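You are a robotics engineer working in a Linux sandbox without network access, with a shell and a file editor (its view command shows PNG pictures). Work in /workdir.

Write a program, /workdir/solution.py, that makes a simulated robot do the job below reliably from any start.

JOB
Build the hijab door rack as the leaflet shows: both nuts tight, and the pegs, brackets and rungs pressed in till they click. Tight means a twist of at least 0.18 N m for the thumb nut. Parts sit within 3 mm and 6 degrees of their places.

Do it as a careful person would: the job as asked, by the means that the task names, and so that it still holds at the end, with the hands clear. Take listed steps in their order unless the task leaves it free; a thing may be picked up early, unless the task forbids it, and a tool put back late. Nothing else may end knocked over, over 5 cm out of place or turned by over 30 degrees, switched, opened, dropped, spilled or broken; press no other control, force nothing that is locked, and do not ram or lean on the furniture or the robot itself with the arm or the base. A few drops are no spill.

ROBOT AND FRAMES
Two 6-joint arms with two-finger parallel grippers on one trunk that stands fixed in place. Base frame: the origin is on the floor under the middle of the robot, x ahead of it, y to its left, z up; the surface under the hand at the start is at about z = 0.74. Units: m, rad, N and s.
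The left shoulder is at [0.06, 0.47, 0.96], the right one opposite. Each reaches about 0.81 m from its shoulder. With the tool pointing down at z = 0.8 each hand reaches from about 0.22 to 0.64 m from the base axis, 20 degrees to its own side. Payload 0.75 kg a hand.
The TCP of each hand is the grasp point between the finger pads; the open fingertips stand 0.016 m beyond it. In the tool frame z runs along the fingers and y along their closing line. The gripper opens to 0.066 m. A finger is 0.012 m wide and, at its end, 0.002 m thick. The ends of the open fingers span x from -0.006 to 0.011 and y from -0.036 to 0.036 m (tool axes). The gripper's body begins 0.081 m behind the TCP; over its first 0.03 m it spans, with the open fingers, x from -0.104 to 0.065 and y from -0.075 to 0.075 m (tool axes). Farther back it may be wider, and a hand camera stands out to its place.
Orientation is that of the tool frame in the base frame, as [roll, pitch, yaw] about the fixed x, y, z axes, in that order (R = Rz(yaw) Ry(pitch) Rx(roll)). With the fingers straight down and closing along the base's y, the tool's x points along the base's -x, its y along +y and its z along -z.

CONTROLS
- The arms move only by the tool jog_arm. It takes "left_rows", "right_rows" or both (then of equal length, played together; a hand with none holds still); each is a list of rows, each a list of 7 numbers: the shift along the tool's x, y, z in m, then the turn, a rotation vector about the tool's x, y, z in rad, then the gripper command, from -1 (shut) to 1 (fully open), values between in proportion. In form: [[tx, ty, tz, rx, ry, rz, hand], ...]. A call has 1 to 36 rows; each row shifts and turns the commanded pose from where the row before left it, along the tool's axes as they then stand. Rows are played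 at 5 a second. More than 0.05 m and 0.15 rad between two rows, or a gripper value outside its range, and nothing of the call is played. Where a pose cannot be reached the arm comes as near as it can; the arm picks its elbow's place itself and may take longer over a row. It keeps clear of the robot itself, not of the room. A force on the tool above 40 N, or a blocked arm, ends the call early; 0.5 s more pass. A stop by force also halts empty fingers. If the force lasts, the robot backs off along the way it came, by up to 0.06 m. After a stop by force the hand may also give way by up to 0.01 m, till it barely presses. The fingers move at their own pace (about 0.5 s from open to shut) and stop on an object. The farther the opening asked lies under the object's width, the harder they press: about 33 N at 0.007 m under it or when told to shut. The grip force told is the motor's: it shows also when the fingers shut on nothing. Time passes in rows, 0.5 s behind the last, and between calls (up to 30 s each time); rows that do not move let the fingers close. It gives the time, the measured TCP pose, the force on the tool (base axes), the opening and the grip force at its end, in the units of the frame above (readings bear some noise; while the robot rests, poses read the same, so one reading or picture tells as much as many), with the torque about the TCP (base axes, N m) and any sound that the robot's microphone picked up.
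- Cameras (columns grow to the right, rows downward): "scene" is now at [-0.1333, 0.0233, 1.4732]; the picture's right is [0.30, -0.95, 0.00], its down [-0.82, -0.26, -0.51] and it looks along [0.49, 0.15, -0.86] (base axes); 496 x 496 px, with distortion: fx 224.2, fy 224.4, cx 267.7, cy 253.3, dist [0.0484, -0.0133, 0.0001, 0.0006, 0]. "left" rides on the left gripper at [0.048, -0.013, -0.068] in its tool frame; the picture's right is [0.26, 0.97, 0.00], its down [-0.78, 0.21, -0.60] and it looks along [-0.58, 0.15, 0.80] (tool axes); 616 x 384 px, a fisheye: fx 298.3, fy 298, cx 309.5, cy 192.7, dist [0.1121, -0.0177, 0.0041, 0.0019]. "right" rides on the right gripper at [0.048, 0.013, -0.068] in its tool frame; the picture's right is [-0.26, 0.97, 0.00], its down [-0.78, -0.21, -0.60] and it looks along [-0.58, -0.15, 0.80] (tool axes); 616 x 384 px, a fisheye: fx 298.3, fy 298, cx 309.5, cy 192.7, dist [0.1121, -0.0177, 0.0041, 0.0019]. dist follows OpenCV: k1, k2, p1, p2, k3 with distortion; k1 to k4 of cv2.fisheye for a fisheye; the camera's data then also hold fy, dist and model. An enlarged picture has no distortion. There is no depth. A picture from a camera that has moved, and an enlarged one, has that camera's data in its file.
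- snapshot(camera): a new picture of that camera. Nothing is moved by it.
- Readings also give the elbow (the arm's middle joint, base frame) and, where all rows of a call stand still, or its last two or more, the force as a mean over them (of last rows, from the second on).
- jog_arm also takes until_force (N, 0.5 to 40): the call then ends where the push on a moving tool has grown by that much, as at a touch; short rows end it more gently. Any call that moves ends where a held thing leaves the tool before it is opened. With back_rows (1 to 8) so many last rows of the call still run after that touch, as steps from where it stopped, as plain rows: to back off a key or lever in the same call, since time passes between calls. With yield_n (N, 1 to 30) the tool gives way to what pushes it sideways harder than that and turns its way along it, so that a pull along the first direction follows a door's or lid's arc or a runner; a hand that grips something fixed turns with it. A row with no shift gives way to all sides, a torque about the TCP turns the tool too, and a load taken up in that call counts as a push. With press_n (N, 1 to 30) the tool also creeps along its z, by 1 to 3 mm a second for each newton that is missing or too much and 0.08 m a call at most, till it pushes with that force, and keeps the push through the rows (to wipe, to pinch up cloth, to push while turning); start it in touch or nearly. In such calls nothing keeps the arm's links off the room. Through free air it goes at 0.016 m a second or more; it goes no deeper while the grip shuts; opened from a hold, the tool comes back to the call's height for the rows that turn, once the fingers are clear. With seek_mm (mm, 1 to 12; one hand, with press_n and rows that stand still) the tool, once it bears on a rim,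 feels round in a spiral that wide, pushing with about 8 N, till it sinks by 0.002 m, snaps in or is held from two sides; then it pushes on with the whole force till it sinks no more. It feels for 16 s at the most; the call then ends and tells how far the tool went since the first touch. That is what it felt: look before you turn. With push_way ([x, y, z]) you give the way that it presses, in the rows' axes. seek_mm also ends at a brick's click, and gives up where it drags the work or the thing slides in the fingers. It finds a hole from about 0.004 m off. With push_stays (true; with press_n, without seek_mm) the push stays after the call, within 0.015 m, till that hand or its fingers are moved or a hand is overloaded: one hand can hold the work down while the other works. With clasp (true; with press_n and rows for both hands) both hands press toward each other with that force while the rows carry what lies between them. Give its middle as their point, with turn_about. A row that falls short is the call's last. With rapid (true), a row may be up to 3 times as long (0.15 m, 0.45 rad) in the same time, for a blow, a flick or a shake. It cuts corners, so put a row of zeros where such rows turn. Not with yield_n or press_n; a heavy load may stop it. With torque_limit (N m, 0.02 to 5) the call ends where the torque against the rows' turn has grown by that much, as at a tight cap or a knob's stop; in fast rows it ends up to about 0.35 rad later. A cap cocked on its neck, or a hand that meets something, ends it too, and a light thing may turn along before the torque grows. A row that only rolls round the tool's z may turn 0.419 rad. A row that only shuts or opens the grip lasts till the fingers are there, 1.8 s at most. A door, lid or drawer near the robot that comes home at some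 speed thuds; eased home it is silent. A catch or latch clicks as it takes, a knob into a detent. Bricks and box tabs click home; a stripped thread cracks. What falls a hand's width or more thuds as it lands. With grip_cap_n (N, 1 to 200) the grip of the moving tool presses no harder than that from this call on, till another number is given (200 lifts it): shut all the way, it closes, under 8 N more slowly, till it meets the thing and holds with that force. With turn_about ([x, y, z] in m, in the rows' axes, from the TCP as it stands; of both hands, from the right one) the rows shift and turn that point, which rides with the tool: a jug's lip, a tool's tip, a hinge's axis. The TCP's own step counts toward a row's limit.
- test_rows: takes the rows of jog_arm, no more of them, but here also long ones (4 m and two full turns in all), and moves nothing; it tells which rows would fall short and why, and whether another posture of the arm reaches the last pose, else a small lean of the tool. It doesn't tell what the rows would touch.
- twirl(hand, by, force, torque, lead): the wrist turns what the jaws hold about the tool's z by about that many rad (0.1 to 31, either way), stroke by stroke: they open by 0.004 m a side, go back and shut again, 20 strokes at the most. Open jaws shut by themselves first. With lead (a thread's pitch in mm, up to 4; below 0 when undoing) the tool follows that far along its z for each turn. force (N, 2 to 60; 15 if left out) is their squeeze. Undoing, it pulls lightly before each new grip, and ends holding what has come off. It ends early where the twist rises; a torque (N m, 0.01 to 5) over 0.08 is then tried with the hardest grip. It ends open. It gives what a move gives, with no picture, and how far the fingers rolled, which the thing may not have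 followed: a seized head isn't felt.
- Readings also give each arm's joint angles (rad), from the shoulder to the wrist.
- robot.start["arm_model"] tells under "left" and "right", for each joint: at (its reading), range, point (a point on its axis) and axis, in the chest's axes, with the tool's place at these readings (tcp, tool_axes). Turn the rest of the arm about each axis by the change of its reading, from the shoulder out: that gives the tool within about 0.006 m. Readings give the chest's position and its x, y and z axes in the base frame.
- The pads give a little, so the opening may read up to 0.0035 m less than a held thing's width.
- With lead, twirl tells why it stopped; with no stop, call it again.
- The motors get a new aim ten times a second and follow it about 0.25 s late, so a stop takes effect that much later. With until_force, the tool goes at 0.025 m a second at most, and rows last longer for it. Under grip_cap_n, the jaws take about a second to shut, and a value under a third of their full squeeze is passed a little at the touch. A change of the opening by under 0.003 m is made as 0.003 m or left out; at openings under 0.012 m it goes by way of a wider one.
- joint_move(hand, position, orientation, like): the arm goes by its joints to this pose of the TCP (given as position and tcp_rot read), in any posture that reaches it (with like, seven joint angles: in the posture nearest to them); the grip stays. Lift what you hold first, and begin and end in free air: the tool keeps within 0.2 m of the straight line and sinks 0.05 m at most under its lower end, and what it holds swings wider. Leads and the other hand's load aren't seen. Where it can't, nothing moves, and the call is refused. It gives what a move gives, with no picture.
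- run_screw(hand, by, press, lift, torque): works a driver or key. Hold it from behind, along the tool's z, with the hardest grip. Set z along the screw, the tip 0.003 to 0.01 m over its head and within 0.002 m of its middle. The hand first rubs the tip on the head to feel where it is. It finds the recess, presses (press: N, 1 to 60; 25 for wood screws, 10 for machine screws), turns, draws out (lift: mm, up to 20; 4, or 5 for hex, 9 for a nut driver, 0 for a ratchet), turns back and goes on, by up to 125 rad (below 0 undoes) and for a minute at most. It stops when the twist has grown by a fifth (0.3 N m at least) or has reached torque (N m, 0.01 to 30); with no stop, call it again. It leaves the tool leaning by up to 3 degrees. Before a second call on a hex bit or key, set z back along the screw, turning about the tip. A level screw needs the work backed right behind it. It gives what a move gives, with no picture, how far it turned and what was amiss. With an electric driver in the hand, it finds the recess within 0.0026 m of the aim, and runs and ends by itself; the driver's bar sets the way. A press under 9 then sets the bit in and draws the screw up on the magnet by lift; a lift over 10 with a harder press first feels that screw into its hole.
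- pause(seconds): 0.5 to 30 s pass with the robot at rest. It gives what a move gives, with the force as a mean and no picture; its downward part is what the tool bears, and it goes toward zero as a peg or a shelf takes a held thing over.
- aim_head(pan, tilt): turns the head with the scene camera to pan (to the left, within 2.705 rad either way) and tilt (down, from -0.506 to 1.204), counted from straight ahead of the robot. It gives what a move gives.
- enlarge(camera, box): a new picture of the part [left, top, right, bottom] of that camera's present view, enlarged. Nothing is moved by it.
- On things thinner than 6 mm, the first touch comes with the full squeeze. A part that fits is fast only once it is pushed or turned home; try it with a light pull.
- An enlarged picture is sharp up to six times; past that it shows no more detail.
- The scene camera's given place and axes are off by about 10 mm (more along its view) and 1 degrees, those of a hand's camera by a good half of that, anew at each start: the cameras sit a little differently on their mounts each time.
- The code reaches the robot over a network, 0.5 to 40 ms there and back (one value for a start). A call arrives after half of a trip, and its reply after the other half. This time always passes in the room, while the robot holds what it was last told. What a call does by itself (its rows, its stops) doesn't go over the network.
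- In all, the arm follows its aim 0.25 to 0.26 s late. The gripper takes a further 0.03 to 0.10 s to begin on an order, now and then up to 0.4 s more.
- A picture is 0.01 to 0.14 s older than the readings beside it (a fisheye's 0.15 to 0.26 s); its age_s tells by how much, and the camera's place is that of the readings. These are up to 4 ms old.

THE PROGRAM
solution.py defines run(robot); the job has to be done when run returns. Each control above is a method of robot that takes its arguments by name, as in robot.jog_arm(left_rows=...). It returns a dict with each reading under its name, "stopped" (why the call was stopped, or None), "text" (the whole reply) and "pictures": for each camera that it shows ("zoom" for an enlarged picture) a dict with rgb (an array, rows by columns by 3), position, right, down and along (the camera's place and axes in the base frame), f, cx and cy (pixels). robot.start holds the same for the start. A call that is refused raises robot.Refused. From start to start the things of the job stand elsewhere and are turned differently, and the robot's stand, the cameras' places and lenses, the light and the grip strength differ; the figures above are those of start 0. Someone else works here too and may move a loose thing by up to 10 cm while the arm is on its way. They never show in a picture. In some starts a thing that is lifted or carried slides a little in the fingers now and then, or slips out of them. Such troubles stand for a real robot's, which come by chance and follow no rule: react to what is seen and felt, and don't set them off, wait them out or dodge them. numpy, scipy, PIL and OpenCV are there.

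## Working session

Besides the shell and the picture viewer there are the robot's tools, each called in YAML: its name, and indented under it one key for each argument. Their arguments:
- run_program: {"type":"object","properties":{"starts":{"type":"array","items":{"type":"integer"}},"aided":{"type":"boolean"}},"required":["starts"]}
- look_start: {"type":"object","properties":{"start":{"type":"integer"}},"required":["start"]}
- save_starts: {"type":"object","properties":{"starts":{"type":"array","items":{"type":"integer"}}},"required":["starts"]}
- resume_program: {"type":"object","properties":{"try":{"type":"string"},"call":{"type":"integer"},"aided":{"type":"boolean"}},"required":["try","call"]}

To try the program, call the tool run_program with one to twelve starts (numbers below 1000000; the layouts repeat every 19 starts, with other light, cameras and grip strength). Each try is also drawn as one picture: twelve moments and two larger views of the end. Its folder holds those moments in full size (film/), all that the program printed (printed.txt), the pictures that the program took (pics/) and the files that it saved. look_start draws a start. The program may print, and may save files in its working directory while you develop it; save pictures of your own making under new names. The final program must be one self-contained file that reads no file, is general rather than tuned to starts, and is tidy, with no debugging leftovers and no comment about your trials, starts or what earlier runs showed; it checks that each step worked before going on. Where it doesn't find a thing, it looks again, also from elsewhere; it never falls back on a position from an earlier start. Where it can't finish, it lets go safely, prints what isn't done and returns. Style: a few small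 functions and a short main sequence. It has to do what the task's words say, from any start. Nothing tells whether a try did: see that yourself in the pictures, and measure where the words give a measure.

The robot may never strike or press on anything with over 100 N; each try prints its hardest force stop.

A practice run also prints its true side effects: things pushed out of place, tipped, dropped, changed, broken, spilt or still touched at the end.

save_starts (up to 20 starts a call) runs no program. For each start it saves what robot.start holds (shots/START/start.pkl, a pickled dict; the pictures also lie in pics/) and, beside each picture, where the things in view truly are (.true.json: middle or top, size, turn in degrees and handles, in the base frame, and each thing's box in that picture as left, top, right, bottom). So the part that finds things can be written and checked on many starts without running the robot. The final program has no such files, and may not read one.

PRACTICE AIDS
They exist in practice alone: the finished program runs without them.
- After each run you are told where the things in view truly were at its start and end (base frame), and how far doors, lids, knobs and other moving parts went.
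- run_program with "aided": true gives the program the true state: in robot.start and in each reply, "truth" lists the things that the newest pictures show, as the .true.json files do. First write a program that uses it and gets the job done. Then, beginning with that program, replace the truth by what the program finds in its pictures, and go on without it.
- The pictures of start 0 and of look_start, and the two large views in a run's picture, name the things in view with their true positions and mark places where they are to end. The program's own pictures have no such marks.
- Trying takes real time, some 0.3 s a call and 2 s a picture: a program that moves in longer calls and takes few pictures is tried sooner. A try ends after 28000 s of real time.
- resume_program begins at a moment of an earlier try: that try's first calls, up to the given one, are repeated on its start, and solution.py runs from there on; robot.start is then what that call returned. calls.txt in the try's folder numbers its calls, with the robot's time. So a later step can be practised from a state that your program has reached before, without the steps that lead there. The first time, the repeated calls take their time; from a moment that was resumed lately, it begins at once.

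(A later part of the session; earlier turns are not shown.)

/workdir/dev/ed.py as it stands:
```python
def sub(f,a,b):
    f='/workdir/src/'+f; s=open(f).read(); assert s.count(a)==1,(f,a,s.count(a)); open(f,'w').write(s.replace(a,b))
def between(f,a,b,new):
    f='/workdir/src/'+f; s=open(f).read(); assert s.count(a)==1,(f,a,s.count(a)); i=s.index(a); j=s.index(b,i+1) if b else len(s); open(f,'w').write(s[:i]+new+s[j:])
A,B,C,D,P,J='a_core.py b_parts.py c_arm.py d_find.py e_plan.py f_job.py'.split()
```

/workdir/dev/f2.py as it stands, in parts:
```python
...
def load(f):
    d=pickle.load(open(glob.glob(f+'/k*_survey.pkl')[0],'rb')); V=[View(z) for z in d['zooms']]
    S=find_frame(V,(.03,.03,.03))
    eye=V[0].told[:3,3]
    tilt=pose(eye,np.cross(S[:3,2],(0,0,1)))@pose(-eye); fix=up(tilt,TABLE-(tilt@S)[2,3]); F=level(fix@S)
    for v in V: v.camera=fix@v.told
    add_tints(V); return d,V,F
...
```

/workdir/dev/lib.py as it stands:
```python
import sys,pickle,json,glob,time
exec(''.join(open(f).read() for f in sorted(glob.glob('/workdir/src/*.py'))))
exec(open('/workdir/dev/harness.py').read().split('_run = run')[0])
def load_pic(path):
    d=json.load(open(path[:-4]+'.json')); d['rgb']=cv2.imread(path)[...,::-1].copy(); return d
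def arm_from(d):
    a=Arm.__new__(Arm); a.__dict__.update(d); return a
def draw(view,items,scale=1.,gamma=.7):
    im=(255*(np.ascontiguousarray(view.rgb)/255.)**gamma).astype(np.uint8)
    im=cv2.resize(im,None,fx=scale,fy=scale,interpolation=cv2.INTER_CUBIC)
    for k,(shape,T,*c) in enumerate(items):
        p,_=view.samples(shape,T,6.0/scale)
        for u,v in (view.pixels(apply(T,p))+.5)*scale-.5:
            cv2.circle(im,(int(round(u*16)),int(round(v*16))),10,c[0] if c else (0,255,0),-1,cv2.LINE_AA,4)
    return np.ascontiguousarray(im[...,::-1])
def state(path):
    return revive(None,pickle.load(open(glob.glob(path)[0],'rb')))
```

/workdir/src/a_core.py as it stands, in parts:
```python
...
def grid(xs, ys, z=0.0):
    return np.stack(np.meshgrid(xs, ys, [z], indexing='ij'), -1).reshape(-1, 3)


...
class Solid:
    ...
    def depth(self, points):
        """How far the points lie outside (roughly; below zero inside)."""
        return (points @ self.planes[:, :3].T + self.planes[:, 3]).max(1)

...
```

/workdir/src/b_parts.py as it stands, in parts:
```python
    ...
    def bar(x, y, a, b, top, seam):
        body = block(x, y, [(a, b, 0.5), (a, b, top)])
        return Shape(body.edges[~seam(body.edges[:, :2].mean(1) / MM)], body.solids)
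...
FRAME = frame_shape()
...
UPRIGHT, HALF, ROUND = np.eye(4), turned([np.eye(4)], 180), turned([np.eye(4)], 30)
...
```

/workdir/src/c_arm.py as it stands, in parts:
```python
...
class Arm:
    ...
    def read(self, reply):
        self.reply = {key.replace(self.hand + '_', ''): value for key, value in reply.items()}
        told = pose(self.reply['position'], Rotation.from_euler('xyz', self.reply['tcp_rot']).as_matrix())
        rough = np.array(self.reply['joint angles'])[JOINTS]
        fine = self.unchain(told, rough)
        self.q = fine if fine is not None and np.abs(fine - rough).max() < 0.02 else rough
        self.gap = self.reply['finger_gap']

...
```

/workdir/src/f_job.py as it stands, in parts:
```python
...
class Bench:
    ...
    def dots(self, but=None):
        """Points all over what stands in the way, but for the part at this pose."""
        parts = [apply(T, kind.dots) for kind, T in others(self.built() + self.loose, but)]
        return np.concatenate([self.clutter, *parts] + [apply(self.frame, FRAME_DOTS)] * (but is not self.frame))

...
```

run_program:
  starts: [39,40,41,42,43,44,45,51,53,54,55,56]
  aided: true

```text
start 39: the program ran to its end; ended at 349 s after 320 calls; force stops 0; side effects: none; picture: runs/038_start39/film.png
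truly, at the start (base frame, m): rack frame middle [0.461, 0.211, 0.755], turned -89.0 degrees; hanging plate middle [0.466, 0.555, 0.755], turned -93.0 degrees; hanging plate middle [0.564, 0.549, 0.755], turned -93.0 degrees; rung bracket middle [0.307, -0.131, 0.761], turned -64.0 degrees; rung bracket middle [0.453, -0.203, 0.761], turned -71.0 degrees; rung bracket middle [0.513, -0.188, 0.761], turned -54.0 degrees; rung bracket middle [0.457, -0.157, 0.761], turned -98.0 degrees; rung bracket middle [0.59, -0.182, 0.761], turned -78.0 degrees; rung bracket middle [0.576, -0.132, 0.761], turned -87.0 degrees; rung middle [0.462, 0.008, 0.759], turned -1.0 degrees; rung middle [0.461, -0.04, 0.759], turned -1.0 degrees; rung middle [0.46, -0.088, 0.759], turned -1.0 degrees; scarf peg middle [0.397, 0.435, 0.773], turned 91.0 degrees; scarf peg middle [0.451, 0.436, 0.773], turned 91.0 degrees; scarf peg middle [0.505, 0.437, 0.773], turned 91.0 degrees; scarf peg middle [0.559, 0.438, 0.773], turned 91.0 degrees
truly, at the end (base frame, m): rack frame middle [0.358, 0.228, 0.755], turned -88.0 degrees; hanging plate middle [0.49, 0.081, 0.756], turned -89.0 degrees; hanging plate middle [0.481, 0.381, 0.756], turned -89.0 degrees; rung bracket middle [0.307, -0.131, 0.761], turned -64.0 degrees; rung bracket middle [0.453, -0.203, 0.761], turned -71.0 degrees; rung bracket middle [0.513, -0.188, 0.761], turned -54.0 degrees; rung bracket middle [0.457, -0.157, 0.761], turned -98.0 degrees; rung bracket middle [0.59, -0.182, 0.761], turned -78.0 degrees; rung bracket middle [0.576, -0.132, 0.761], turned -87.0 degrees; rung middle [0.462, 0.008, 0.759], turned -1.0 degrees; rung middle [0.461, -0.04, 0.759], turned -1.0 degrees; rung middle [0.46, -0.088,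 0.759], turned -1.0 degrees; scarf peg middle [0.397, 0.435, 0.773], turned 91.0 degrees; scarf peg middle [0.451, 0.436, 0.773], turned 91.0 degrees; scarf peg middle [0.505, 0.437, 0.773], turned 91.0 degrees; scarf peg middle [0.559, 0.438, 0.773], turned 91.0 degrees
Stopped because the hand cannot get at the frame. Not done: nut, nut, peg, peg, peg, peg, peg, bracket, bracket, bracket, bracket, bracket, bracket, rung, rung, rung

start 40: the program ran to its end; ended at 333 s after 316 calls; force stops 0; side effects: none; picture: runs/038_start40/film.png
truly, at the start (base frame, m): rack frame middle [0.441, 0.232, 0.755], turned -87.0 degrees; hanging plate middle [0.539, 0.539, 0.755], turned -90.0 degrees; hanging plate middle [0.637, 0.539, 0.755], turned -90.0 degrees; rung bracket middle [0.331, -0.17, 0.761], turned -114.0 degrees; rung bracket middle [0.39, -0.148, 0.761], turned -64.0 degrees; rung bracket middle [0.313, -0.125, 0.761], turned -103.0 degrees; rung bracket middle [0.464, -0.152, 0.761], turned -77.0 degrees; rung bracket middle [0.552, -0.158, 0.761], turned -63.0 degrees; rung bracket middle [0.62, -0.131, 0.761], turned -51.0 degrees; rung middle [0.453, 0.018, 0.759], turned 1.0 degrees; rung middle [0.454, -0.03, 0.759], turned 1.0 degrees; rung middle [0.455, -0.078, 0.759], turned 1.0 degrees; scarf peg middle [0.323, 0.461, 0.773], turned 90.0 degrees; scarf peg middle [0.377, 0.461, 0.773], turned 90.0 degrees; scarf peg middle [0.431, 0.46, 0.773], turned 90.0 degrees; scarf peg middle [0.485, 0.46, 0.773], turned 90.0 degrees
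truly, at the end (base frame, m): rack frame middle [0.39, 0.25, 0.755], turned -88.0 degrees; hanging plate middle [0.514, 0.404, 0.756], turned -89.0 degrees; hanging plate middle [0.522, 0.103, 0.756], turned -89.0 degrees; rung bracket middle [0.331, -0.17, 0.761], turned -114.0 degrees; rung bracket middle [0.39, -0.148, 0.761], turned -64.0 degrees; rung bracket middle [0.313, -0.125, 0.761], turned -103.0 degrees; rung bracket middle [0.464, -0.152, 0.761], turned -77.0 degrees; rung bracket middle [0.552, -0.158, 0.761], turned -63.0 degrees; rung bracket middle [0.62, -0.131, 0.761], turned -51.0 degrees; rung middle [0.453, 0.018, 0.759], turned 1.0 degrees; rung middle [0.454, -0.03, 0.759], turned 1.0 degrees; rung middle [0.455, -0.078, 0.759], turned 1.0 degrees; scarf peg middle [0.323, 0.461, 0.773], turned 90.0 degrees; scarf peg middle [0.377, 0.461, 0.773], turned 90.0 degrees; scarf peg middle [0.431, 0.46, 0.773], turned 90.0 degrees; scarf peg middle [0.485, 0.46, 0.773], turned 90.0 degrees
Stopped because the hand cannot get at the frame. Not done: nut, nut, peg, peg, peg, peg, peg, bracket, bracket, bracket, bracket, bracket, bracket, rung, rung, rung

start 41: the program ran to its end; ended at 321 s after 295 calls; force stops 0; side effects: none; picture: runs/038_start41/film.png
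truly, at the start (base frame, m): rack frame middle [0.458, 0.213, 0.755], turned -85.0 degrees; hanging plate middle [0.482, 0.529, 0.755], turned -77.0 degrees; hanging plate middle [0.578, 0.551, 0.755], turned -77.0 degrees; rung bracket middle [0.301, -0.172, 0.761], turned -61.0 degrees; rung bracket middle [0.409, -0.187, 0.761], turned -69.0 degrees; rung bracket middle [0.352, -0.168, 0.761], turned -97.0 degrees; rung bracket middle [0.486, -0.157, 0.761], turned -104.0 degrees; rung bracket middle [0.559, -0.165, 0.761], turned -76.0 degrees; rung bracket middle [0.657, -0.17, 0.761], turned -85.0 degrees; rung middle [0.518, 0.003, 0.759], turned -2.0 degrees; rung middle [0.516, -0.045, 0.759], turned -2.0 degrees; rung middle [0.514, -0.093, 0.759], turned -2.0 degrees; scarf peg middle [0.317, 0.443, 0.773], turned 86.0 degrees; scarf peg middle [0.371, 0.44, 0.773], turned 86.0 degrees; scarf peg middle [0.425, 0.436, 0.773], turned 86.0 degrees; scarf peg middle [0.479, 0.433, 0.773], turned 86.0 degrees
truly, at the end (base frame, m): rack frame middle [0.363, 0.216, 0.755], turned -88.0 degrees; hanging plate middle [0.496, 0.07, 0.756], turned -88.0 degrees; hanging plate middle [0.484, 0.37, 0.756], turned -88.0 degrees; rung bracket middle [0.301, -0.172, 0.761], turned -61.0 degrees; rung bracket middle [0.409, -0.187, 0.761], turned -69.0 degrees; rung bracket middle [0.352, -0.168, 0.761], turned -97.0 degrees; rung bracket middle [0.486, -0.157, 0.761], turned -104.0 degrees; rung bracket middle [0.559, -0.165, 0.761], turned -76.0 degrees; rung bracket middle [0.657, -0.17, 0.761], turned -85.0 degrees; rung middle [0.518, 0.003, 0.759], turned -2.0 degrees; rung middle [0.516, -0.045, 0.759], turned -2.0 degrees; rung middle [0.514, -0.093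, 0.759], turned -2.0 degrees; scarf peg middle [0.317, 0.443, 0.773], turned 86.0 degrees; scarf peg middle [0.371, 0.44, 0.773], turned 86.0 degrees; scarf peg middle [0.425, 0.436, 0.773], turned 86.0 degrees; scarf peg middle [0.479, 0.433, 0.773], turned 86.0 degrees
Stopped because the hand cannot get at the frame. Not done: nut, nut, peg, peg, peg, peg, peg, bracket, bracket, bracket, bracket, bracket, bracket, rung, rung, rung

start 42: the program ran to its end; ended at 326 s after 300 calls; force stops 0; side effects: none; picture: runs/038_start42/film.png
truly, at the start (base frame, m): rack frame middle [0.488, 0.224, 0.755], turned -91.0 degrees; hanging plate middle [0.492, 0.543, 0.755], turned -77.0 degrees; hanging plate middle [0.587, 0.565, 0.755], turned -77.0 degrees; rung bracket middle [0.288, -0.102, 0.761], turned -116.0 degrees; rung bracket middle [0.297, -0.148, 0.761], turned -110.0 degrees; rung bracket middle [0.354, -0.17, 0.761], turned -91.0 degrees; rung bracket middle [0.416, -0.175, 0.761], turned -132.0 degrees; rung bracket middle [0.466, -0.197, 0.761], turned -102.0 degrees; rung bracket middle [0.592, -0.159, 0.761], turned -114.0 degrees; rung middle [0.569, 0.021, 0.759], turned -1.0 degrees; rung middle [0.568, -0.027, 0.759], turned -1.0 degrees; rung middle [0.568, -0.075, 0.759], turned -1.0 degrees; scarf peg middle [0.356, 0.443, 0.773], turned 91.0 degrees; scarf peg middle [0.41, 0.444, 0.773], turned 91.0 degrees; scarf peg middle [0.464, 0.445, 0.773], turned 91.0 degrees; scarf peg middle [0.518, 0.446, 0.773], turned 91.0 degrees
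truly, at the end (base frame, m): rack frame middle [0.365, 0.237, 0.755], turned -89.0 degrees; hanging plate middle [0.494, 0.089, 0.756], turned -89.0 degrees; hanging plate middle [0.49, 0.388, 0.756], turned -89.0 degrees; rung bracket middle [0.288, -0.102, 0.761], turned -116.0 degrees; rung bracket middle [0.297, -0.148, 0.761], turned -110.0 degrees; rung bracket middle [0.354, -0.17, 0.761], turned -91.0 degrees; rung bracket middle [0.416, -0.175, 0.761], turned -132.0 degrees; rung bracket middle [0.466, -0.197, 0.761], turned -102.0 degrees; rung bracket middle [0.592, -0.159, 0.761], turned -114.0 degrees; rung middle [0.569, 0.021, 0.759], turned -1.0 degrees; rung middle [0.568, -0.027, 0.759], turned -1.0 degrees; rung middle [0.568, -0.075, 0.759], turned -1.0 degrees; scarf peg middle [0.356, 0.443, 0.773], turned 91.0 degrees; scarf peg middle [0.41, 0.444, 0.773], turned 91.0 degrees; scarf peg middle [0.464, 0.445, 0.773], turned 91.0 degrees; scarf peg middle [0.518, 0.446, 0.773], turned 91.0 degrees
Stopped because the hand cannot get at the frame. Not done: nut, nut, peg, peg, peg, peg, peg, bracket, bracket, bracket, bracket, bracket, bracket, rung, rung, rung

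start 43: the program ran to its end; ended at 329 s after 303 calls; force stops 0; side effects: none; picture: runs/038_start43/film.png
truly, at the start (base frame, m): rack frame middle [0.484, 0.203, 0.755], turned -87.0 degrees; hanging plate middle [0.461, 0.575, 0.755], turned -84.0 degrees; hanging plate middle [0.559, 0.584, 0.755], turned -84.0 degrees; rung bracket middle [0.324, -0.189, 0.761], turned -128.0 degrees; rung bracket middle [0.399, -0.193, 0.761], turned -118.0 degrees; rung bracket middle [0.375, -0.138, 0.761], turned -55.0 degrees; rung bracket middle [0.557, -0.181, 0.761], turned -111.0 degrees; rung bracket middle [0.661, -0.162, 0.761], turned -99.0 degrees; rung bracket middle [0.616, -0.172, 0.761], turned -103.0 degrees; rung middle [0.465, 0.003, 0.759], turned 0.0 degrees; rung middle [0.465, -0.045, 0.759], turned 0.0 degrees; rung middle [0.465, -0.093, 0.759], turned 0.0 degrees; scarf peg middle [0.344, 0.463, 0.773], turned 88.0 degrees; scarf peg middle [0.398, 0.461, 0.773], turned 88.0 degrees; scarf peg middle [0.452, 0.46, 0.773], turned 88.0 degrees; scarf peg middle [0.506, 0.458, 0.773], turned 88.0 degrees
truly, at the end (base frame, m): rack frame middle [0.381, 0.243, 0.755], turned -88.0 degrees; hanging plate middle [0.513, 0.096, 0.756], turned -88.0 degrees; hanging plate middle [0.504, 0.397, 0.756], turned -88.0 degrees; rung bracket middle [0.324, -0.189, 0.761], turned -128.0 degrees; rung bracket middle [0.399, -0.193, 0.761], turned -118.0 degrees; rung bracket middle [0.375, -0.138, 0.761], turned -55.0 degrees; rung bracket middle [0.557, -0.181, 0.761], turned -111.0 degrees; rung bracket middle [0.661, -0.162, 0.761], turned -99.0 degrees; rung bracket middle [0.616, -0.172, 0.761], turned -103.0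 degrees; rung middle [0.465, 0.003, 0.759], turned 0.0 degrees; rung middle [0.465, -0.045, 0.759], turned 0.0 degrees; rung middle [0.465, -0.093, 0.759], turned 0.0 degrees; scarf peg middle [0.344, 0.463, 0.773], turned 88.0 degrees; scarf peg middle [0.398, 0.461, 0.773], turned 88.0 degrees; scarf peg middle [0.452, 0.46, 0.773], turned 88.0 degrees; scarf peg middle [0.506, 0.458, 0.773], turned 88.0 degrees
Stopped because the hand cannot get at the frame. Not done: nut, nut, peg, peg, peg, peg, peg, bracket, bracket, bracket, bracket, bracket, bracket, rung, rung, rung

start 44: the program ran to its end; ended at 283 s after 237 calls; force stops 0; side effects: none; picture: runs/038_start44/film.png
truly, at the start (base frame, m): rack frame middle [0.464, 0.217, 0.755], turned -96.0 degrees; hanging plate middle [0.489, 0.575, 0.755], turned -94.0 degrees; hanging plate middle [0.587, 0.568, 0.755], turned -94.0 degrees; rung bracket middle [0.33, -0.185, 0.761], turned -101.0 degrees; rung bracket middle [0.377, -0.187, 0.761], turned -83.0 degrees; rung bracket middle [0.422, -0.176, 0.761], turned -104.0 degrees; rung bracket middle [0.499, -0.15, 0.761], turned -73.0 degrees; rung bracket middle [0.663, -0.085, 0.761], turned -87.0 degrees; rung bracket middle [0.621, -0.193, 0.761], turned -55.0 degrees; rung middle [0.438, -0.006, 0.759], turned 3.0 degrees; rung middle [0.44, -0.054, 0.759], turned 3.0 degrees; rung middle [0.442, -0.102, 0.759], turned 3.0 degrees; scarf peg middle [0.368, 0.442, 0.773], turned 93.0 degrees; scarf peg middle [0.422, 0.445, 0.773], turned 93.0 degrees; scarf peg middle [0.476, 0.448, 0.773], turned 93.0 degrees; scarf peg middle [0.53, 0.451, 0.773], turned 93.0 degrees
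truly, at the end (base frame, m): rack frame middle [0.464, 0.217, 0.755], turned -96.0 degrees; hanging plate middle [0.489, 0.575, 0.755], turned -94.0 degrees; hanging plate middle [0.587, 0.568, 0.755], turned -94.0 degrees; rung bracket middle [0.33, -0.185, 0.761], turned -101.0 degrees; rung bracket middle [0.377, -0.187, 0.761], turned -83.0 degrees; rung bracket middle [0.422, -0.176, 0.761], turned -104.0 degrees; rung bracket middle [0.499, -0.15, 0.761], turned -73.0 degrees; rung bracket middle [0.663, -0.085, 0.761], turned -87.0 degrees; rung bracket middle [0.621, -0.193, 0.761], turned -55.0 degrees; rung middle [0.438, -0.006, 0.759], turned 3.0 degrees; rung middle [0.44, -0.054, 0.759], turned 3.0 degrees; rung middle [0.442, -0.102, 0.759], turned 3.0 degrees; scarf peg middle [0.368, 0.442, 0.773], turned 93.0 degrees; scarf peg middle [0.422, 0.445, 0.773], turned 93.0 degrees; scarf peg middle [0.476, 0.448, 0.773], turned 93.0 degrees; scarf peg middle [0.53, 0.451, 0.773], turned 93.0 degrees
Stopped because the hand has met something. Not done: plate, plate, nut, nut, peg, peg, peg, peg, peg, bracket, bracket, bracket, bracket, bracket, bracket, rung, rung, rung

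start 45: the program ran to its end; ended at 317 s after 297 calls; force stops 0; side effects: none; picture: runs/038_start45/film.png
truly, at the start (base frame, m): rack frame middle [0.462, 0.219, 0.755], turned -85.0 degrees; hanging plate middle [0.494, 0.565, 0.755], turned -91.0 degrees; hanging plate middle [0.592, 0.563, 0.755], turned -91.0 degrees; rung bracket middle [0.291, -0.162, 0.761], turned -98.0 degrees; rung bracket middle [0.375, -0.174, 0.761], turned -92.0 degrees; rung bracket middle [0.443, -0.181, 0.761], turned -70.0 degrees; rung bracket middle [0.508, -0.167, 0.761], turned -95.0 degrees; rung bracket middle [0.673, -0.136, 0.761], turned -125.0 degrees; rung bracket middle [0.621, -0.166, 0.761], turned -94.0 degrees; rung middle [0.44, -0.006, 0.759], turned -1.0 degrees; rung middle [0.439, -0.054, 0.759], turned -1.0 degrees; rung middle [0.438, -0.102, 0.759], turned -1.0 degrees; scarf peg middle [0.308, 0.454, 0.773], turned 85.0 degrees; scarf peg middle [0.362, 0.45, 0.773], turned 85.0 degrees; scarf peg middle [0.416, 0.445, 0.773], turned 85.0 degrees; scarf peg middle [0.469, 0.441, 0.773], turned 85.0 degrees
truly, at the end (base frame, m): rack frame middle [0.363, 0.224, 0.755], turned -88.0 degrees; hanging plate middle [0.495, 0.079, 0.756], turned -88.0 degrees; hanging plate middle [0.485, 0.378, 0.756], turned -90.0 degrees; rung bracket middle [0.291, -0.162, 0.761], turned -98.0 degrees; rung bracket middle [0.375, -0.174, 0.761], turned -92.0 degrees; rung bracket middle [0.443, -0.181, 0.761], turned -70.0 degrees; rung bracket middle [0.508, -0.167, 0.761], turned -95.0 degrees; rung bracket middle [0.673, -0.136, 0.761], turned -125.0 degrees; rung bracket middle [0.621, -0.166, 0.761], turned -94.0 degrees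; rung middle [0.44, -0.006, 0.759], turned -1.0 degrees; rung middle [0.439, -0.054, 0.759], turned -1.0 degrees; rung middle [0.438, -0.102, 0.759], turned -1.0 degrees; scarf peg middle [0.308, 0.454, 0.773], turned 85.0 degrees; scarf peg middle [0.362, 0.45, 0.773], turned 85.0 degrees; scarf peg middle [0.416, 0.445, 0.773], turned 85.0 degrees; scarf peg middle [0.469, 0.441, 0.773], turned 85.0 degrees
Stopped because the hand cannot get at the frame. Not done: nut, nut, peg, peg, peg, peg, peg, bracket, bracket, bracket, bracket, bracket, bracket, rung, rung, rung

start 51: the program ran to its end; ended at 326 s after 296 calls; force stops 0; side effects: none; picture: runs/038_start51/film.png
truly, at the start (base frame, m): rack frame middle [0.469, 0.211, 0.755], turned -95.0 degrees; hanging plate middle [0.461, 0.542, 0.755], turned -85.0 degrees; hanging plate middle [0.559, 0.551, 0.755], turned -85.0 degrees; rung bracket middle [0.314, -0.178, 0.761], turned -89.0 degrees; rung bracket middle [0.344, -0.14, 0.761], turned -94.0 degrees; rung bracket middle [0.407, -0.137, 0.761], turned -54.0 degrees; rung bracket middle [0.434, -0.188, 0.761], turned -106.0 degrees; rung bracket middle [0.671, -0.124, 0.761], turned -58.0 degrees; rung bracket middle [0.677, -0.163, 0.761], turned -92.0 degrees; rung middle [0.465, 0.003, 0.759], turned 0.0 degrees; rung middle [0.465, -0.045, 0.759], turned 0.0 degrees; rung middle [0.465, -0.093, 0.759], turned 0.0 degrees; scarf peg middle [0.368, 0.442, 0.773], turned 91.0 degrees; scarf peg middle [0.422, 0.442, 0.773], turned 91.0 degrees; scarf peg middle [0.476, 0.443, 0.773], turned 91.0 degrees; scarf peg middle [0.53, 0.443, 0.773], turned 91.0 degrees
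truly, at the end (base frame, m): rack frame middle [0.37, 0.232, 0.755], turned -88.0 degrees; hanging plate middle [0.501, 0.085, 0.756], turned -89.0 degrees; hanging plate middle [0.493, 0.386, 0.756], turned -88.0 degrees; rung bracket middle [0.314, -0.178, 0.761], turned -89.0 degrees; rung bracket middle [0.344, -0.14, 0.761], turned -94.0 degrees; rung bracket middle [0.407, -0.137, 0.761], turned -54.0 degrees; rung bracket middle [0.434, -0.188, 0.761], turned -106.0 degrees; rung bracket middle [0.671, -0.124, 0.761], turned -58.0 degrees; rung bracket middle [0.677, -0.163, 0.761], turned -92.0 degrees; rung middle [0.465, 0.003, 0.759], turned 0.0 degrees; rung middle [0.465, -0.045, 0.759], turned 0.0 degrees; rung middle [0.465, -0.093, 0.759], turned 0.0 degrees; scarf peg middle [0.368, 0.442, 0.773], turned 91.0 degrees; scarf peg middle [0.422, 0.442, 0.773], turned 91.0 degrees; scarf peg middle [0.476, 0.443, 0.773], turned 91.0 degrees; scarf peg middle [0.53, 0.443, 0.773], turned 91.0 degrees
Stopped because the hand cannot get at the frame. Not done: nut, nut, peg, peg, peg, peg, peg, bracket, bracket, bracket, bracket, bracket, bracket, rung, rung, rung

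start 53: the program ran to its end; ended at 628 s after 565 calls; force stops 0; side effects: none; picture: runs/038_start53/film.png
truly, at the start (base frame, m): rack frame middle [0.411, 0.178, 0.755], turned -89.0 degrees; hanging plate middle [0.427, 0.507, 0.755], turned -66.0 degrees; hanging plate middle [0.516, 0.547, 0.755], turned -66.0 degrees; rung bracket middle [0.319, -0.231, 0.761], turned -84.0 degrees; rung bracket middle [0.315, -0.192, 0.761], turned -100.0 degrees; rung bracket middle [0.391, -0.203, 0.761], turned -88.0 degrees; rung bracket middle [0.44, -0.199, 0.761], turned -109.0 degrees; rung bracket middle [0.513, -0.222, 0.761], turned -79.0 degrees; rung bracket middle [0.687, -0.184, 0.761], turned -121.0 degrees; rung middle [0.455, -0.032, 0.759], turned 4.0 degrees; rung middle [0.459, -0.08, 0.759], turned 4.0 degrees; rung middle [0.462, -0.128, 0.759], turned 4.0 degrees; scarf peg middle [0.342, 0.389, 0.773], turned 89.0 degrees; scarf peg middle [0.396, 0.387, 0.773], turned 89.0 degrees; scarf peg middle [0.45, 0.386, 0.773], turned 89.0 degrees; scarf peg middle [0.504, 0.385, 0.773], turned 89.0 degrees
truly, at the end (base frame, m): rack frame middle [0.336, 0.172, 0.755], turned -87.0 degrees; hanging plate middle [0.47, 0.028, 0.756], turned -87.0 degrees; hanging plate middle [0.455, 0.329, 0.756], turned -88.0 degrees; rung bracket middle [0.319, -0.231, 0.761], turned -84.0 degrees; rung bracket middle [0.315, -0.192, 0.761], turned -100.0 degrees; rung bracket middle [0.391, -0.203, 0.761], turned -88.0 degrees; rung bracket middle [0.44, -0.199, 0.761], turned -109.0 degrees; rung bracket middle [0.513, -0.222, 0.761], turned -79.0 degrees; rung bracket middle [0.687, -0.184, 0.761], turned -121.0 degrees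; rung middle [0.455, -0.032, 0.759], turned 4.0 degrees; rung middle [0.459, -0.08, 0.759], turned 4.0 degrees; rung middle [0.462, -0.128, 0.759], turned 4.0 degrees; scarf peg middle [0.342, 0.389, 0.773], turned 89.0 degrees; scarf peg middle [0.396, 0.387, 0.773], turned 89.0 degrees; scarf peg middle [0.45, 0.386, 0.773], turned 89.0 degrees; scarf peg middle [0.504, 0.385, 0.773], turned 89.0 degrees
Stopped because the hand cannot get at the frame. Not done: nut, nut, peg, peg, peg, peg, peg, bracket, bracket, bracket, bracket, bracket, bracket, rung, rung, rung

start 54: the program ran to its end; ended at 331 s after 309 calls; force stops 0; side effects: none; picture: runs/038_start54/film.png
truly, at the start (base frame, m): rack frame middle [0.519, 0.223, 0.755], turned -92.0 degrees; hanging plate middle [0.477, 0.545, 0.755], turned -80.0 degrees; hanging plate middle [0.573, 0.562, 0.755], turned -80.0 degrees; rung bracket middle [0.338, -0.19, 0.761], turned -127.0 degrees; rung bracket middle [0.427, -0.183, 0.761], turned -92.0 degrees; rung bracket middle [0.442, -0.144, 0.761], turned -80.0 degrees; rung bracket middle [0.502, -0.167, 0.761], turned -104.0 degrees; rung bracket middle [0.664, -0.073, 0.761], turned -94.0 degrees; rung bracket middle [0.559, -0.192, 0.761], turned -94.0 degrees; rung middle [0.464, -0.001, 0.759], turned -2.0 degrees; rung middle [0.462, -0.049, 0.759], turned -2.0 degrees; rung middle [0.461, -0.097, 0.759], turned -2.0 degrees; scarf peg middle [0.355, 0.449, 0.773], turned 90.0 degrees; scarf peg middle [0.409, 0.449, 0.773], turned 90.0 degrees; scarf peg middle [0.463, 0.449, 0.773], turned 90.0 degrees; scarf peg middle [0.517, 0.449, 0.773], turned 90.0 degrees
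truly, at the end (base frame, m): rack frame middle [0.395, 0.24, 0.755], turned -89.0 degrees; hanging plate middle [0.524, 0.091, 0.756], turned -89.0 degrees; hanging plate middle [0.521, 0.391, 0.756], turned -89.0 degrees; rung bracket middle [0.338, -0.19, 0.761], turned -127.0 degrees; rung bracket middle [0.427, -0.183, 0.761], turned -92.0 degrees; rung bracket middle [0.442, -0.144, 0.761], turned -80.0 degrees; rung bracket middle [0.502, -0.167, 0.761], turned -104.0 degrees; rung bracket middle [0.664, -0.073, 0.761], turned -94.0 degrees; rung bracket middle [0.559, -0.192, 0.761], turned -94.0 degrees; rung middle [0.464, -0.001, 0.759], turned -2.0 degrees; rung middle [0.462, -0.049, 0.759], turned -2.0 degrees; rung middle [0.461, -0.097, 0.759], turned -2.0 degrees; scarf peg middle [0.355, 0.449, 0.773], turned 90.0 degrees; scarf peg middle [0.409, 0.449, 0.773], turned 90.0 degrees; scarf peg middle [0.463, 0.449, 0.773], turned 90.0 degrees; scarf peg middle [0.517, 0.449, 0.773], turned 90.0 degrees
Stopped because the hand cannot get at the frame. Not done: nut, nut, peg, peg, peg, peg, peg, bracket, bracket, bracket, bracket, bracket, bracket, rung, rung, rung

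start 55: the program ran to its end; ended at 345 s after 308 calls; force stops 0; side effects: none; picture: runs/038_start55/film.png
truly, at the start (base frame, m): rack frame middle [0.486, 0.226, 0.755], turned -92.0 degrees; hanging plate middle [0.488, 0.566, 0.755], turned -99.0 degrees; hanging plate middle [0.585, 0.552, 0.755], turned -99.0 degrees; rung bracket middle [0.298, -0.153, 0.761], turned -129.0 degrees; rung bracket middle [0.47, -0.201, 0.761], turned -109.0 degrees; rung bracket middle [0.349, -0.15, 0.761], turned -64.0 degrees; rung bracket middle [0.507, -0.163, 0.761], turned -77.0 degrees; rung bracket middle [0.598, -0.181, 0.761], turned -97.0 degrees; rung bracket middle [0.531, -0.208, 0.761], turned -95.0 degrees; rung middle [0.49, 0.027, 0.759], turned 1.0 degrees; rung middle [0.49, -0.021, 0.759], turned 1.0 degrees; rung middle [0.491, -0.069, 0.759], turned 1.0 degrees; scarf peg middle [0.367, 0.436, 0.773], turned 95.0 degrees; scarf peg middle [0.421, 0.441, 0.773], turned 95.0 degrees; scarf peg middle [0.474, 0.446, 0.773], turned 95.0 degrees; scarf peg middle [0.528, 0.451, 0.773], turned 95.0 degrees
truly, at the end (base frame, m): rack frame middle [0.347, 0.213, 0.755], turned -88.0 degrees; hanging plate middle [0.479, 0.066, 0.756], turned -89.0 degrees; hanging plate middle [0.47, 0.366, 0.756], turned -88.0 degrees; rung bracket middle [0.298, -0.153, 0.761], turned -129.0 degrees; rung bracket middle [0.47, -0.201, 0.761], turned -109.0 degrees; rung bracket middle [0.349, -0.15, 0.761], turned -64.0 degrees; rung bracket middle [0.507, -0.163, 0.761], turned -77.0 degrees; rung bracket middle [0.598, -0.181, 0.761], turned -97.0 degrees; rung bracket middle [0.531, -0.208, 0.761], turned -95.0 degrees;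 rung middle [0.49, 0.027, 0.759], turned 1.0 degrees; rung middle [0.49, -0.021, 0.759], turned 1.0 degrees; rung middle [0.491, -0.069, 0.759], turned 1.0 degrees; scarf peg middle [0.367, 0.436, 0.773], turned 95.0 degrees; scarf peg middle [0.421, 0.441, 0.773], turned 95.0 degrees; scarf peg middle [0.474, 0.446, 0.773], turned 95.0 degrees; scarf peg middle [0.528, 0.451, 0.773], turned 95.0 degrees
Stopped because the hand cannot get at the frame. Not done: nut, nut, peg, peg, peg, peg, peg, bracket, bracket, bracket, bracket, bracket, bracket, rung, rung, rung

start 56: the program ran to its end; ended at 322 s after 305 calls; force stops 0; side effects: none; picture: runs/038_start56/film.png
truly, at the start (base frame, m): rack frame middle [0.427, 0.226, 0.755], turned -82.0 degrees; hanging plate middle [0.525, 0.58, 0.755], turned -101.0 degrees; hanging plate middle [0.621, 0.56, 0.755], turned -101.0 degrees; rung bracket middle [0.293, -0.174, 0.761], turned -110.0 degrees; rung bracket middle [0.503, -0.19, 0.761], turned -116.0 degrees; rung bracket middle [0.35, -0.156, 0.761], turned -122.0 degrees; rung bracket middle [0.474, -0.15, 0.761], turned -95.0 degrees; rung bracket middle [0.667, -0.04, 0.761], turned -67.0 degrees; rung bracket middle [0.672, -0.164, 0.761], turned -88.0 degrees; rung middle [0.445, -0.002, 0.759], turned 5.0 degrees; rung middle [0.449, -0.05, 0.759], turned 5.0 degrees; rung middle [0.453, -0.098, 0.759], turned 5.0 degrees; scarf peg middle [0.352, 0.453, 0.773], turned 91.0 degrees; scarf peg middle [0.406, 0.454, 0.773], turned 91.0 degrees; scarf peg middle [0.46, 0.455, 0.773], turned 91.0 degrees; scarf peg middle [0.514, 0.456, 0.773], turned 91.0 degrees
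truly, at the end (base frame, m): rack frame middle [0.385, 0.244, 0.755], turned -88.0 degrees; hanging plate middle [0.506, 0.399, 0.756], turned -89.0 degrees; hanging plate middle [0.519, 0.1, 0.756], turned -88.0 degrees; rung bracket middle [0.293, -0.174, 0.761], turned -110.0 degrees; rung bracket middle [0.503, -0.19, 0.761], turned -116.0 degrees; rung bracket middle [0.35, -0.156, 0.761], turned -122.0 degrees; rung bracket middle [0.474, -0.15, 0.761], turned -95.0 degrees; rung bracket middle [0.667, -0.04, 0.761], turned -67.0 degrees; rung bracket middle [0.672, -0.164, 0.761], turned -88.0 degrees; rung middle [0.445, -0.002, 0.759], turned 5.0 degrees; rung middle [0.449, -0.05, 0.759], turned 5.0 degrees; rung middle [0.453, -0.098, 0.759], turned 5.0 degrees; scarf peg middle [0.352, 0.453, 0.773], turned 91.0 degrees; scarf peg middle [0.406, 0.454, 0.773], turned 91.0 degrees; scarf peg middle [0.46, 0.455, 0.773], turned 91.0 degrees; scarf peg middle [0.514, 0.456, 0.773], turned 91.0 degrees
Stopped because the hand cannot get at the frame. Not done: nut, nut, peg, peg, peg, peg, peg, bracket, bracket, bracket, bracket, bracket, bracket, rung, rung, rung
```

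```bash
cd /workdir && python3 - <<'E'
exec(open('/workdir/dev/ed.py').read())
between(B,"FRAME_DOTS =","UPRIGHT, HALF","""FRAME_DOTS = grid(np.arange(-0.162, 0.164, 0.004), np.arange(-0.132, 0.135, 0.004), 0.009)
FRAME_DOTS = np.r_[FRAME.dots(), FRAME_DOTS[np.min([bar.depth(FRAME_DOTS) for bar in FRAME.solids], 0) < 0]]
""")
import pickle,numpy as np
np.set_printoptions(linewidth=200,suppress=True,precision=2)
L=pickle.load(open(f'runs/038_start44/log.pkl','rb'))
for n,name,args,r in L:
    if 33<=n<=42: print(n,name,np.array(r['left_position'])*1000,np.array(r['left_contact_force']).round(),r['left_finger_gap'],np.array(r['left_joint angles'])[[0,1,3,4,5,6]])
E
head -40 runs/038_start44/notes.txt | tail -17 | cut -c1-170; ls runs/038_start44/v00* | head -20 | tr '\n' ' '; grep -h -E "TROUBLE" runs/038_*/notes.txt | cut -d' ' -f3- | cut -c1-100 | sort | uniq -c
```

```text
33 jog_arm [584.9 231.1 780.2] [-7.  3.  0.] 0.066 [ 0.36  0.96  0.97  0.23  1.14 -1.34]
34 pause [585.  230.9 780.2] [-7.  3.  2.] 0.066 [ 0.36  0.96  0.97  0.23  1.14 -1.34]
[10] learn [ 5.06 -0.94  0.56] [-0.   -0.03 -0.02  1.08 -1.63 -1.3  -2.45  4.32 -2.42] res [0. 0. 0. 0. 0. 0.]
[13]   locate 0.84 1027 [-5.47  3.65  3.34 -0.27 -0.15  0.16]
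[13] learn [-10.71  -8.28   1.8 ] [ 0.42 -0.19  0.03 -1.59 -0.43 -2.98 -2.03  4.75 -5.2 ] res [0.08 1.48 0.41 0.31 0.68 0.26]
[16]   locate 0.76 698 [ 0.4   2.23  3.24  0.12  0.23 -0.01]
[16] learn [ -9.53 -10.2    1.61] [ 0.15 -0.04  0.02 -1.31 -0.73 -2.64 -2.42  4.66 -4.79] res [0.61 2.2  0.71 0.22 0.61 0.35]
[19]   locate 0.76 914 [-5.36  6.75  6.76 -0.64  0.97  0.1 ]
[19] learn [-1.8   8.29 14.51] [ 0.34 -0.06 -0.02  1.3   0.84 -2.29 -2.19  2.67 -2.29] res [2.27 2.74 0.75 0.18 0.56 0.49]
[22]   locate 0.72 722 [ 1.49 -3.6   1.88 -0.39 -0.23  0.16]
[22] learn [ 2.58  7.52 10.41] [ 0.49 -0.02 -0.03  1.58 -0.26 -1.76 -2.09  3.2  -2.01] res [2.38 2.74 0.86 0.25 0.68 0.68]
[25]   locate 0.87 741 [-0.71  7.94  6.01 -0.21  0.34 -0.25]
[25] learn [ 4.25  9.6  15.83] [ 0.36 -0.07 -0.03  2.05  0.37 -1.29 -2.23  2.27 -1.49] res [3.34 2.89 1.57 0.33 0.61 0.5 ]
[32] frame found 0.94 [467.21 216.84 740.04   0.02  -0.   -96.76]
[35]   locate 0.63 489 [-7.26 -7.14  1.07 -0.71  0.38 -0.37]
[42] TROUBLE the hand has met something draw_frame/move_frame/land/steer
[57] frame found 0.94 [467.19 216.83 740.06   0.01  -0.01 -96.77]
[60]   locate 0.61 484 [-7.07 -6.37  0.94 -0.69  0.4  -0.34]
[67] TROUBLE the hand has met something draw_frame/move_frame/land/steer
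runs/038_start44/v0007_stock0.jpg runs/038_start44/v0007_stock1.jpg runs/038_start44/v0007_stock2.jpg runs/038_start44/v0010_sight.jpg runs/038_start44/v0013_sight.jpg runs/038_start44/v0016_sight.jpg runs/038_start44/v0019_sight.jpg runs/038_start44/v0022_sight.jpg runs/038_start44/v0025_sight.jpg runs/038_start44/v0035_frame.jpg runs/038_start44/v0060_frame.jpg runs/038_start44/v0085_frame.jpg      86 the hand cannot get at the frame install/screw_down/hold_frame/must
      8 the hand has met something draw_frame/move_frame/land/steer
      1 the nut does not go in install/insert
      1 the nut is not where it was install/fetch/take
Traceback (most recent call last):
  File "<stdin>", line 9, in <module>
KeyError: 'left_position'
```

```bash
cd /workdir && wc -l src/*.py && (python3 dev/mock.py 0 1 2 3 4 5 6 7 8 > /tmp/m1.txt 2>&1 & python3 dev/mock.py 9 10 11 12 13 14 15 16 17 18 > /tmp/m2.txt 2>&1; wait); cat /tmp/m1.txt /tmp/m2.txt | cut -c1-200 | tail -40
```

```text
  330 src/a_core.py
  164 src/b_parts.py
  281 src/c_arm.py
  138 src/d_find.py
   41 src/e_plan.py
  651 src/f_job.py
 1605 total
0 28s [0.36 0.22] [0.39 0.2 ] ok plL0/0 plL1/10 SR2/20 brL1/0 SR2/20 brL1/0 SR2/20 brL0/5 brR3/25 brR2/15 brR1/5 ruL3/10 ruL7/25 ruR5/25
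1 25s [0.36 0.23] [0.39 0.22] ok plL0/0 plL1/10 brL4/25 SR2/20 brL0/0 SR2/20 brL0/5 brR4/30 brR3/20 brR2/10 ruL2/15 ruL5/20 ruR6/30
2 36s [0.39 0.25] [0.39 0.23] ok plL0/0 plL1/10 SR3/25 brL0/0 SR3/25 brL0/0 SR3/25 brL0/5 brL4/30 brR3/15 brR2/10 ruL2/10 ruL4/15 ruR7/20
3 32s [0.36 0.22] [0.39 0.22] ok plL0/0 plL1/10 SR4/30 brL1/0 SR2/20 brL0/0 SR2/20 brL0/5 brR4/30 brR2/15 brR1/10 ruL4/20 ruL8/20 ruR6/30
4 31s [0.37 0.23] [0.37 0.23] ok plL0/0 plL1/10 brL3/15 SR3/25 brL0/0 SR3/25 brL1/5 SR3/20 brL1/0 brR2/20 brR1/10 ruL6/25 ruR8/25 ruR7/20
5 38s [0.38 0.25] [0.39 0.21] ok plL0/0 plL1/10 SR5/35 brL1/0 SR3/25 brL1/0 SR2/20 brL0/5 SR2/20 brL1/0 brR1/15 brR1/10 ruL3/15 ruL6/25 ruR6/30
6 29s [0.37 0.23] [0.39 0.21] ok plL0/0 plL1/10 SR7/40 brL1/0 SR2/20 brL1/0 SR2/20 brL1/5 brR4/25 brR2/15 brR1/10 ruL2/15 ruL6/20 ruR6/30
7 31s [0.37 0.23] [0.39 0.21] ok plL0/0 plL1/10 SR8/40 brL0/0 SR3/25 brL1/0 SR2/20 brL1/5 brR4/25 brR1/15 brR1/5 ruL2/10 ruL5/20 ruR5/30
8 32s [0.37 0.24] [0.37 0.24] ok plL0/0 plL2/20 brL5/30 SR5/30 brL0/0 SR3/25 brL1/5 SR3/25 brL0/0 brR2/20 brR2/10 ruL2/10 ruL3/15 ruR7/20
9 34s [0.37 0.24] [0.39 0.21] ok plL0/0 plL1/10 SR2/20 brL0/0 SR2/20 brL1/0 SR2/20 brL1/5 brR4/25 brR2/15 brR1/10 ruL3/10 ruL7/25 ruR5/30
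10 27s [0.36 0.23] [0.39 0.2 ] ok plL0/0 plL1/10 SR5/35 brL1/0 SR4/25 brL1/0 SR2/15 brL1/5 brR3/25 brR1/15 brR1/5 ruL2/15 ruL6/25 ruR5/25
11 33s [0.38 0.24] [0.39 0.22] ok plL0/0 plL1/10 SR2/20 brL0/0 SR2/20 brL0/0 SR2/20 brL0/5 brR4/30 brR2/20 brR2/10 ruL2/15 ruL5/20 ruR6/30
12 24s [0.38 0.25] [0.39 0.22] ok plL0/0 plL1/10 brL1/15 SR5/35 brL1/0 SR2/20 brL1/5 brR4/25 brR2/15 brR1/10 ruL4/15 ruL8/30 ruR6/30
13 31s [0.37 0.23] [0.39 0.21] ok plL0/0 plL1/10 SR5/35 brL1/0 SR6/35 brL1/0 SR2/20 brL0/5 brR4/25 brR2/15 brR1/10 ruL3/15 ruL6/25 ruR6/30
14 34s [0.35 0.21] [0.39 0.21] ok plL0/0 plL1/10 SR3/25 brL0/0 SR2/20 brL1/0 SR2/20 brL0/5 brL4/25 brR1/15 brR1/10 ruL3/15 ruL6/25 ruR6/30
15 27s [0.33 0.17] [0.36 0.17] ok plL0/0 plL1/10 SR8/40 brL1/0 SR0/10 brL0/0 SR1/10 brL1/5 brR1/15 brR1/5 brR0/0 ruL5/20 ruR4/25 ruR3/15
16 34s [0.38 0.24] [0.39 0.21] ok plL0/0 plL1/10 SR9/45 brL1/0 SR2/20 brL1/0 SR2/20 brL0/5 brR4/25 brR1/15 brR1/10 ruL2/15 ruL6/20 ruR6/30
17 36s [0.36 0.23] [0.39 0.23] ok plL0/0 plL1/10 SR3/25 brL0/0 SR3/25 brL0/0 SR2/25 brL0/5 brL5/35 brR2/20 brR1/10 ruL2/15 ruL5/20 ruR7/20
18 40s [0.38 0.24] [0.39 0.22] ok plL0/0 plL1/10 SR5/35 brL1/0 SR11/48 brL1/0 SR2/20 brL0/5 SR3/20 brL0/0 brR2/15 brR1/10 ruL3/15 ruL7/25 ruR6/30
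```

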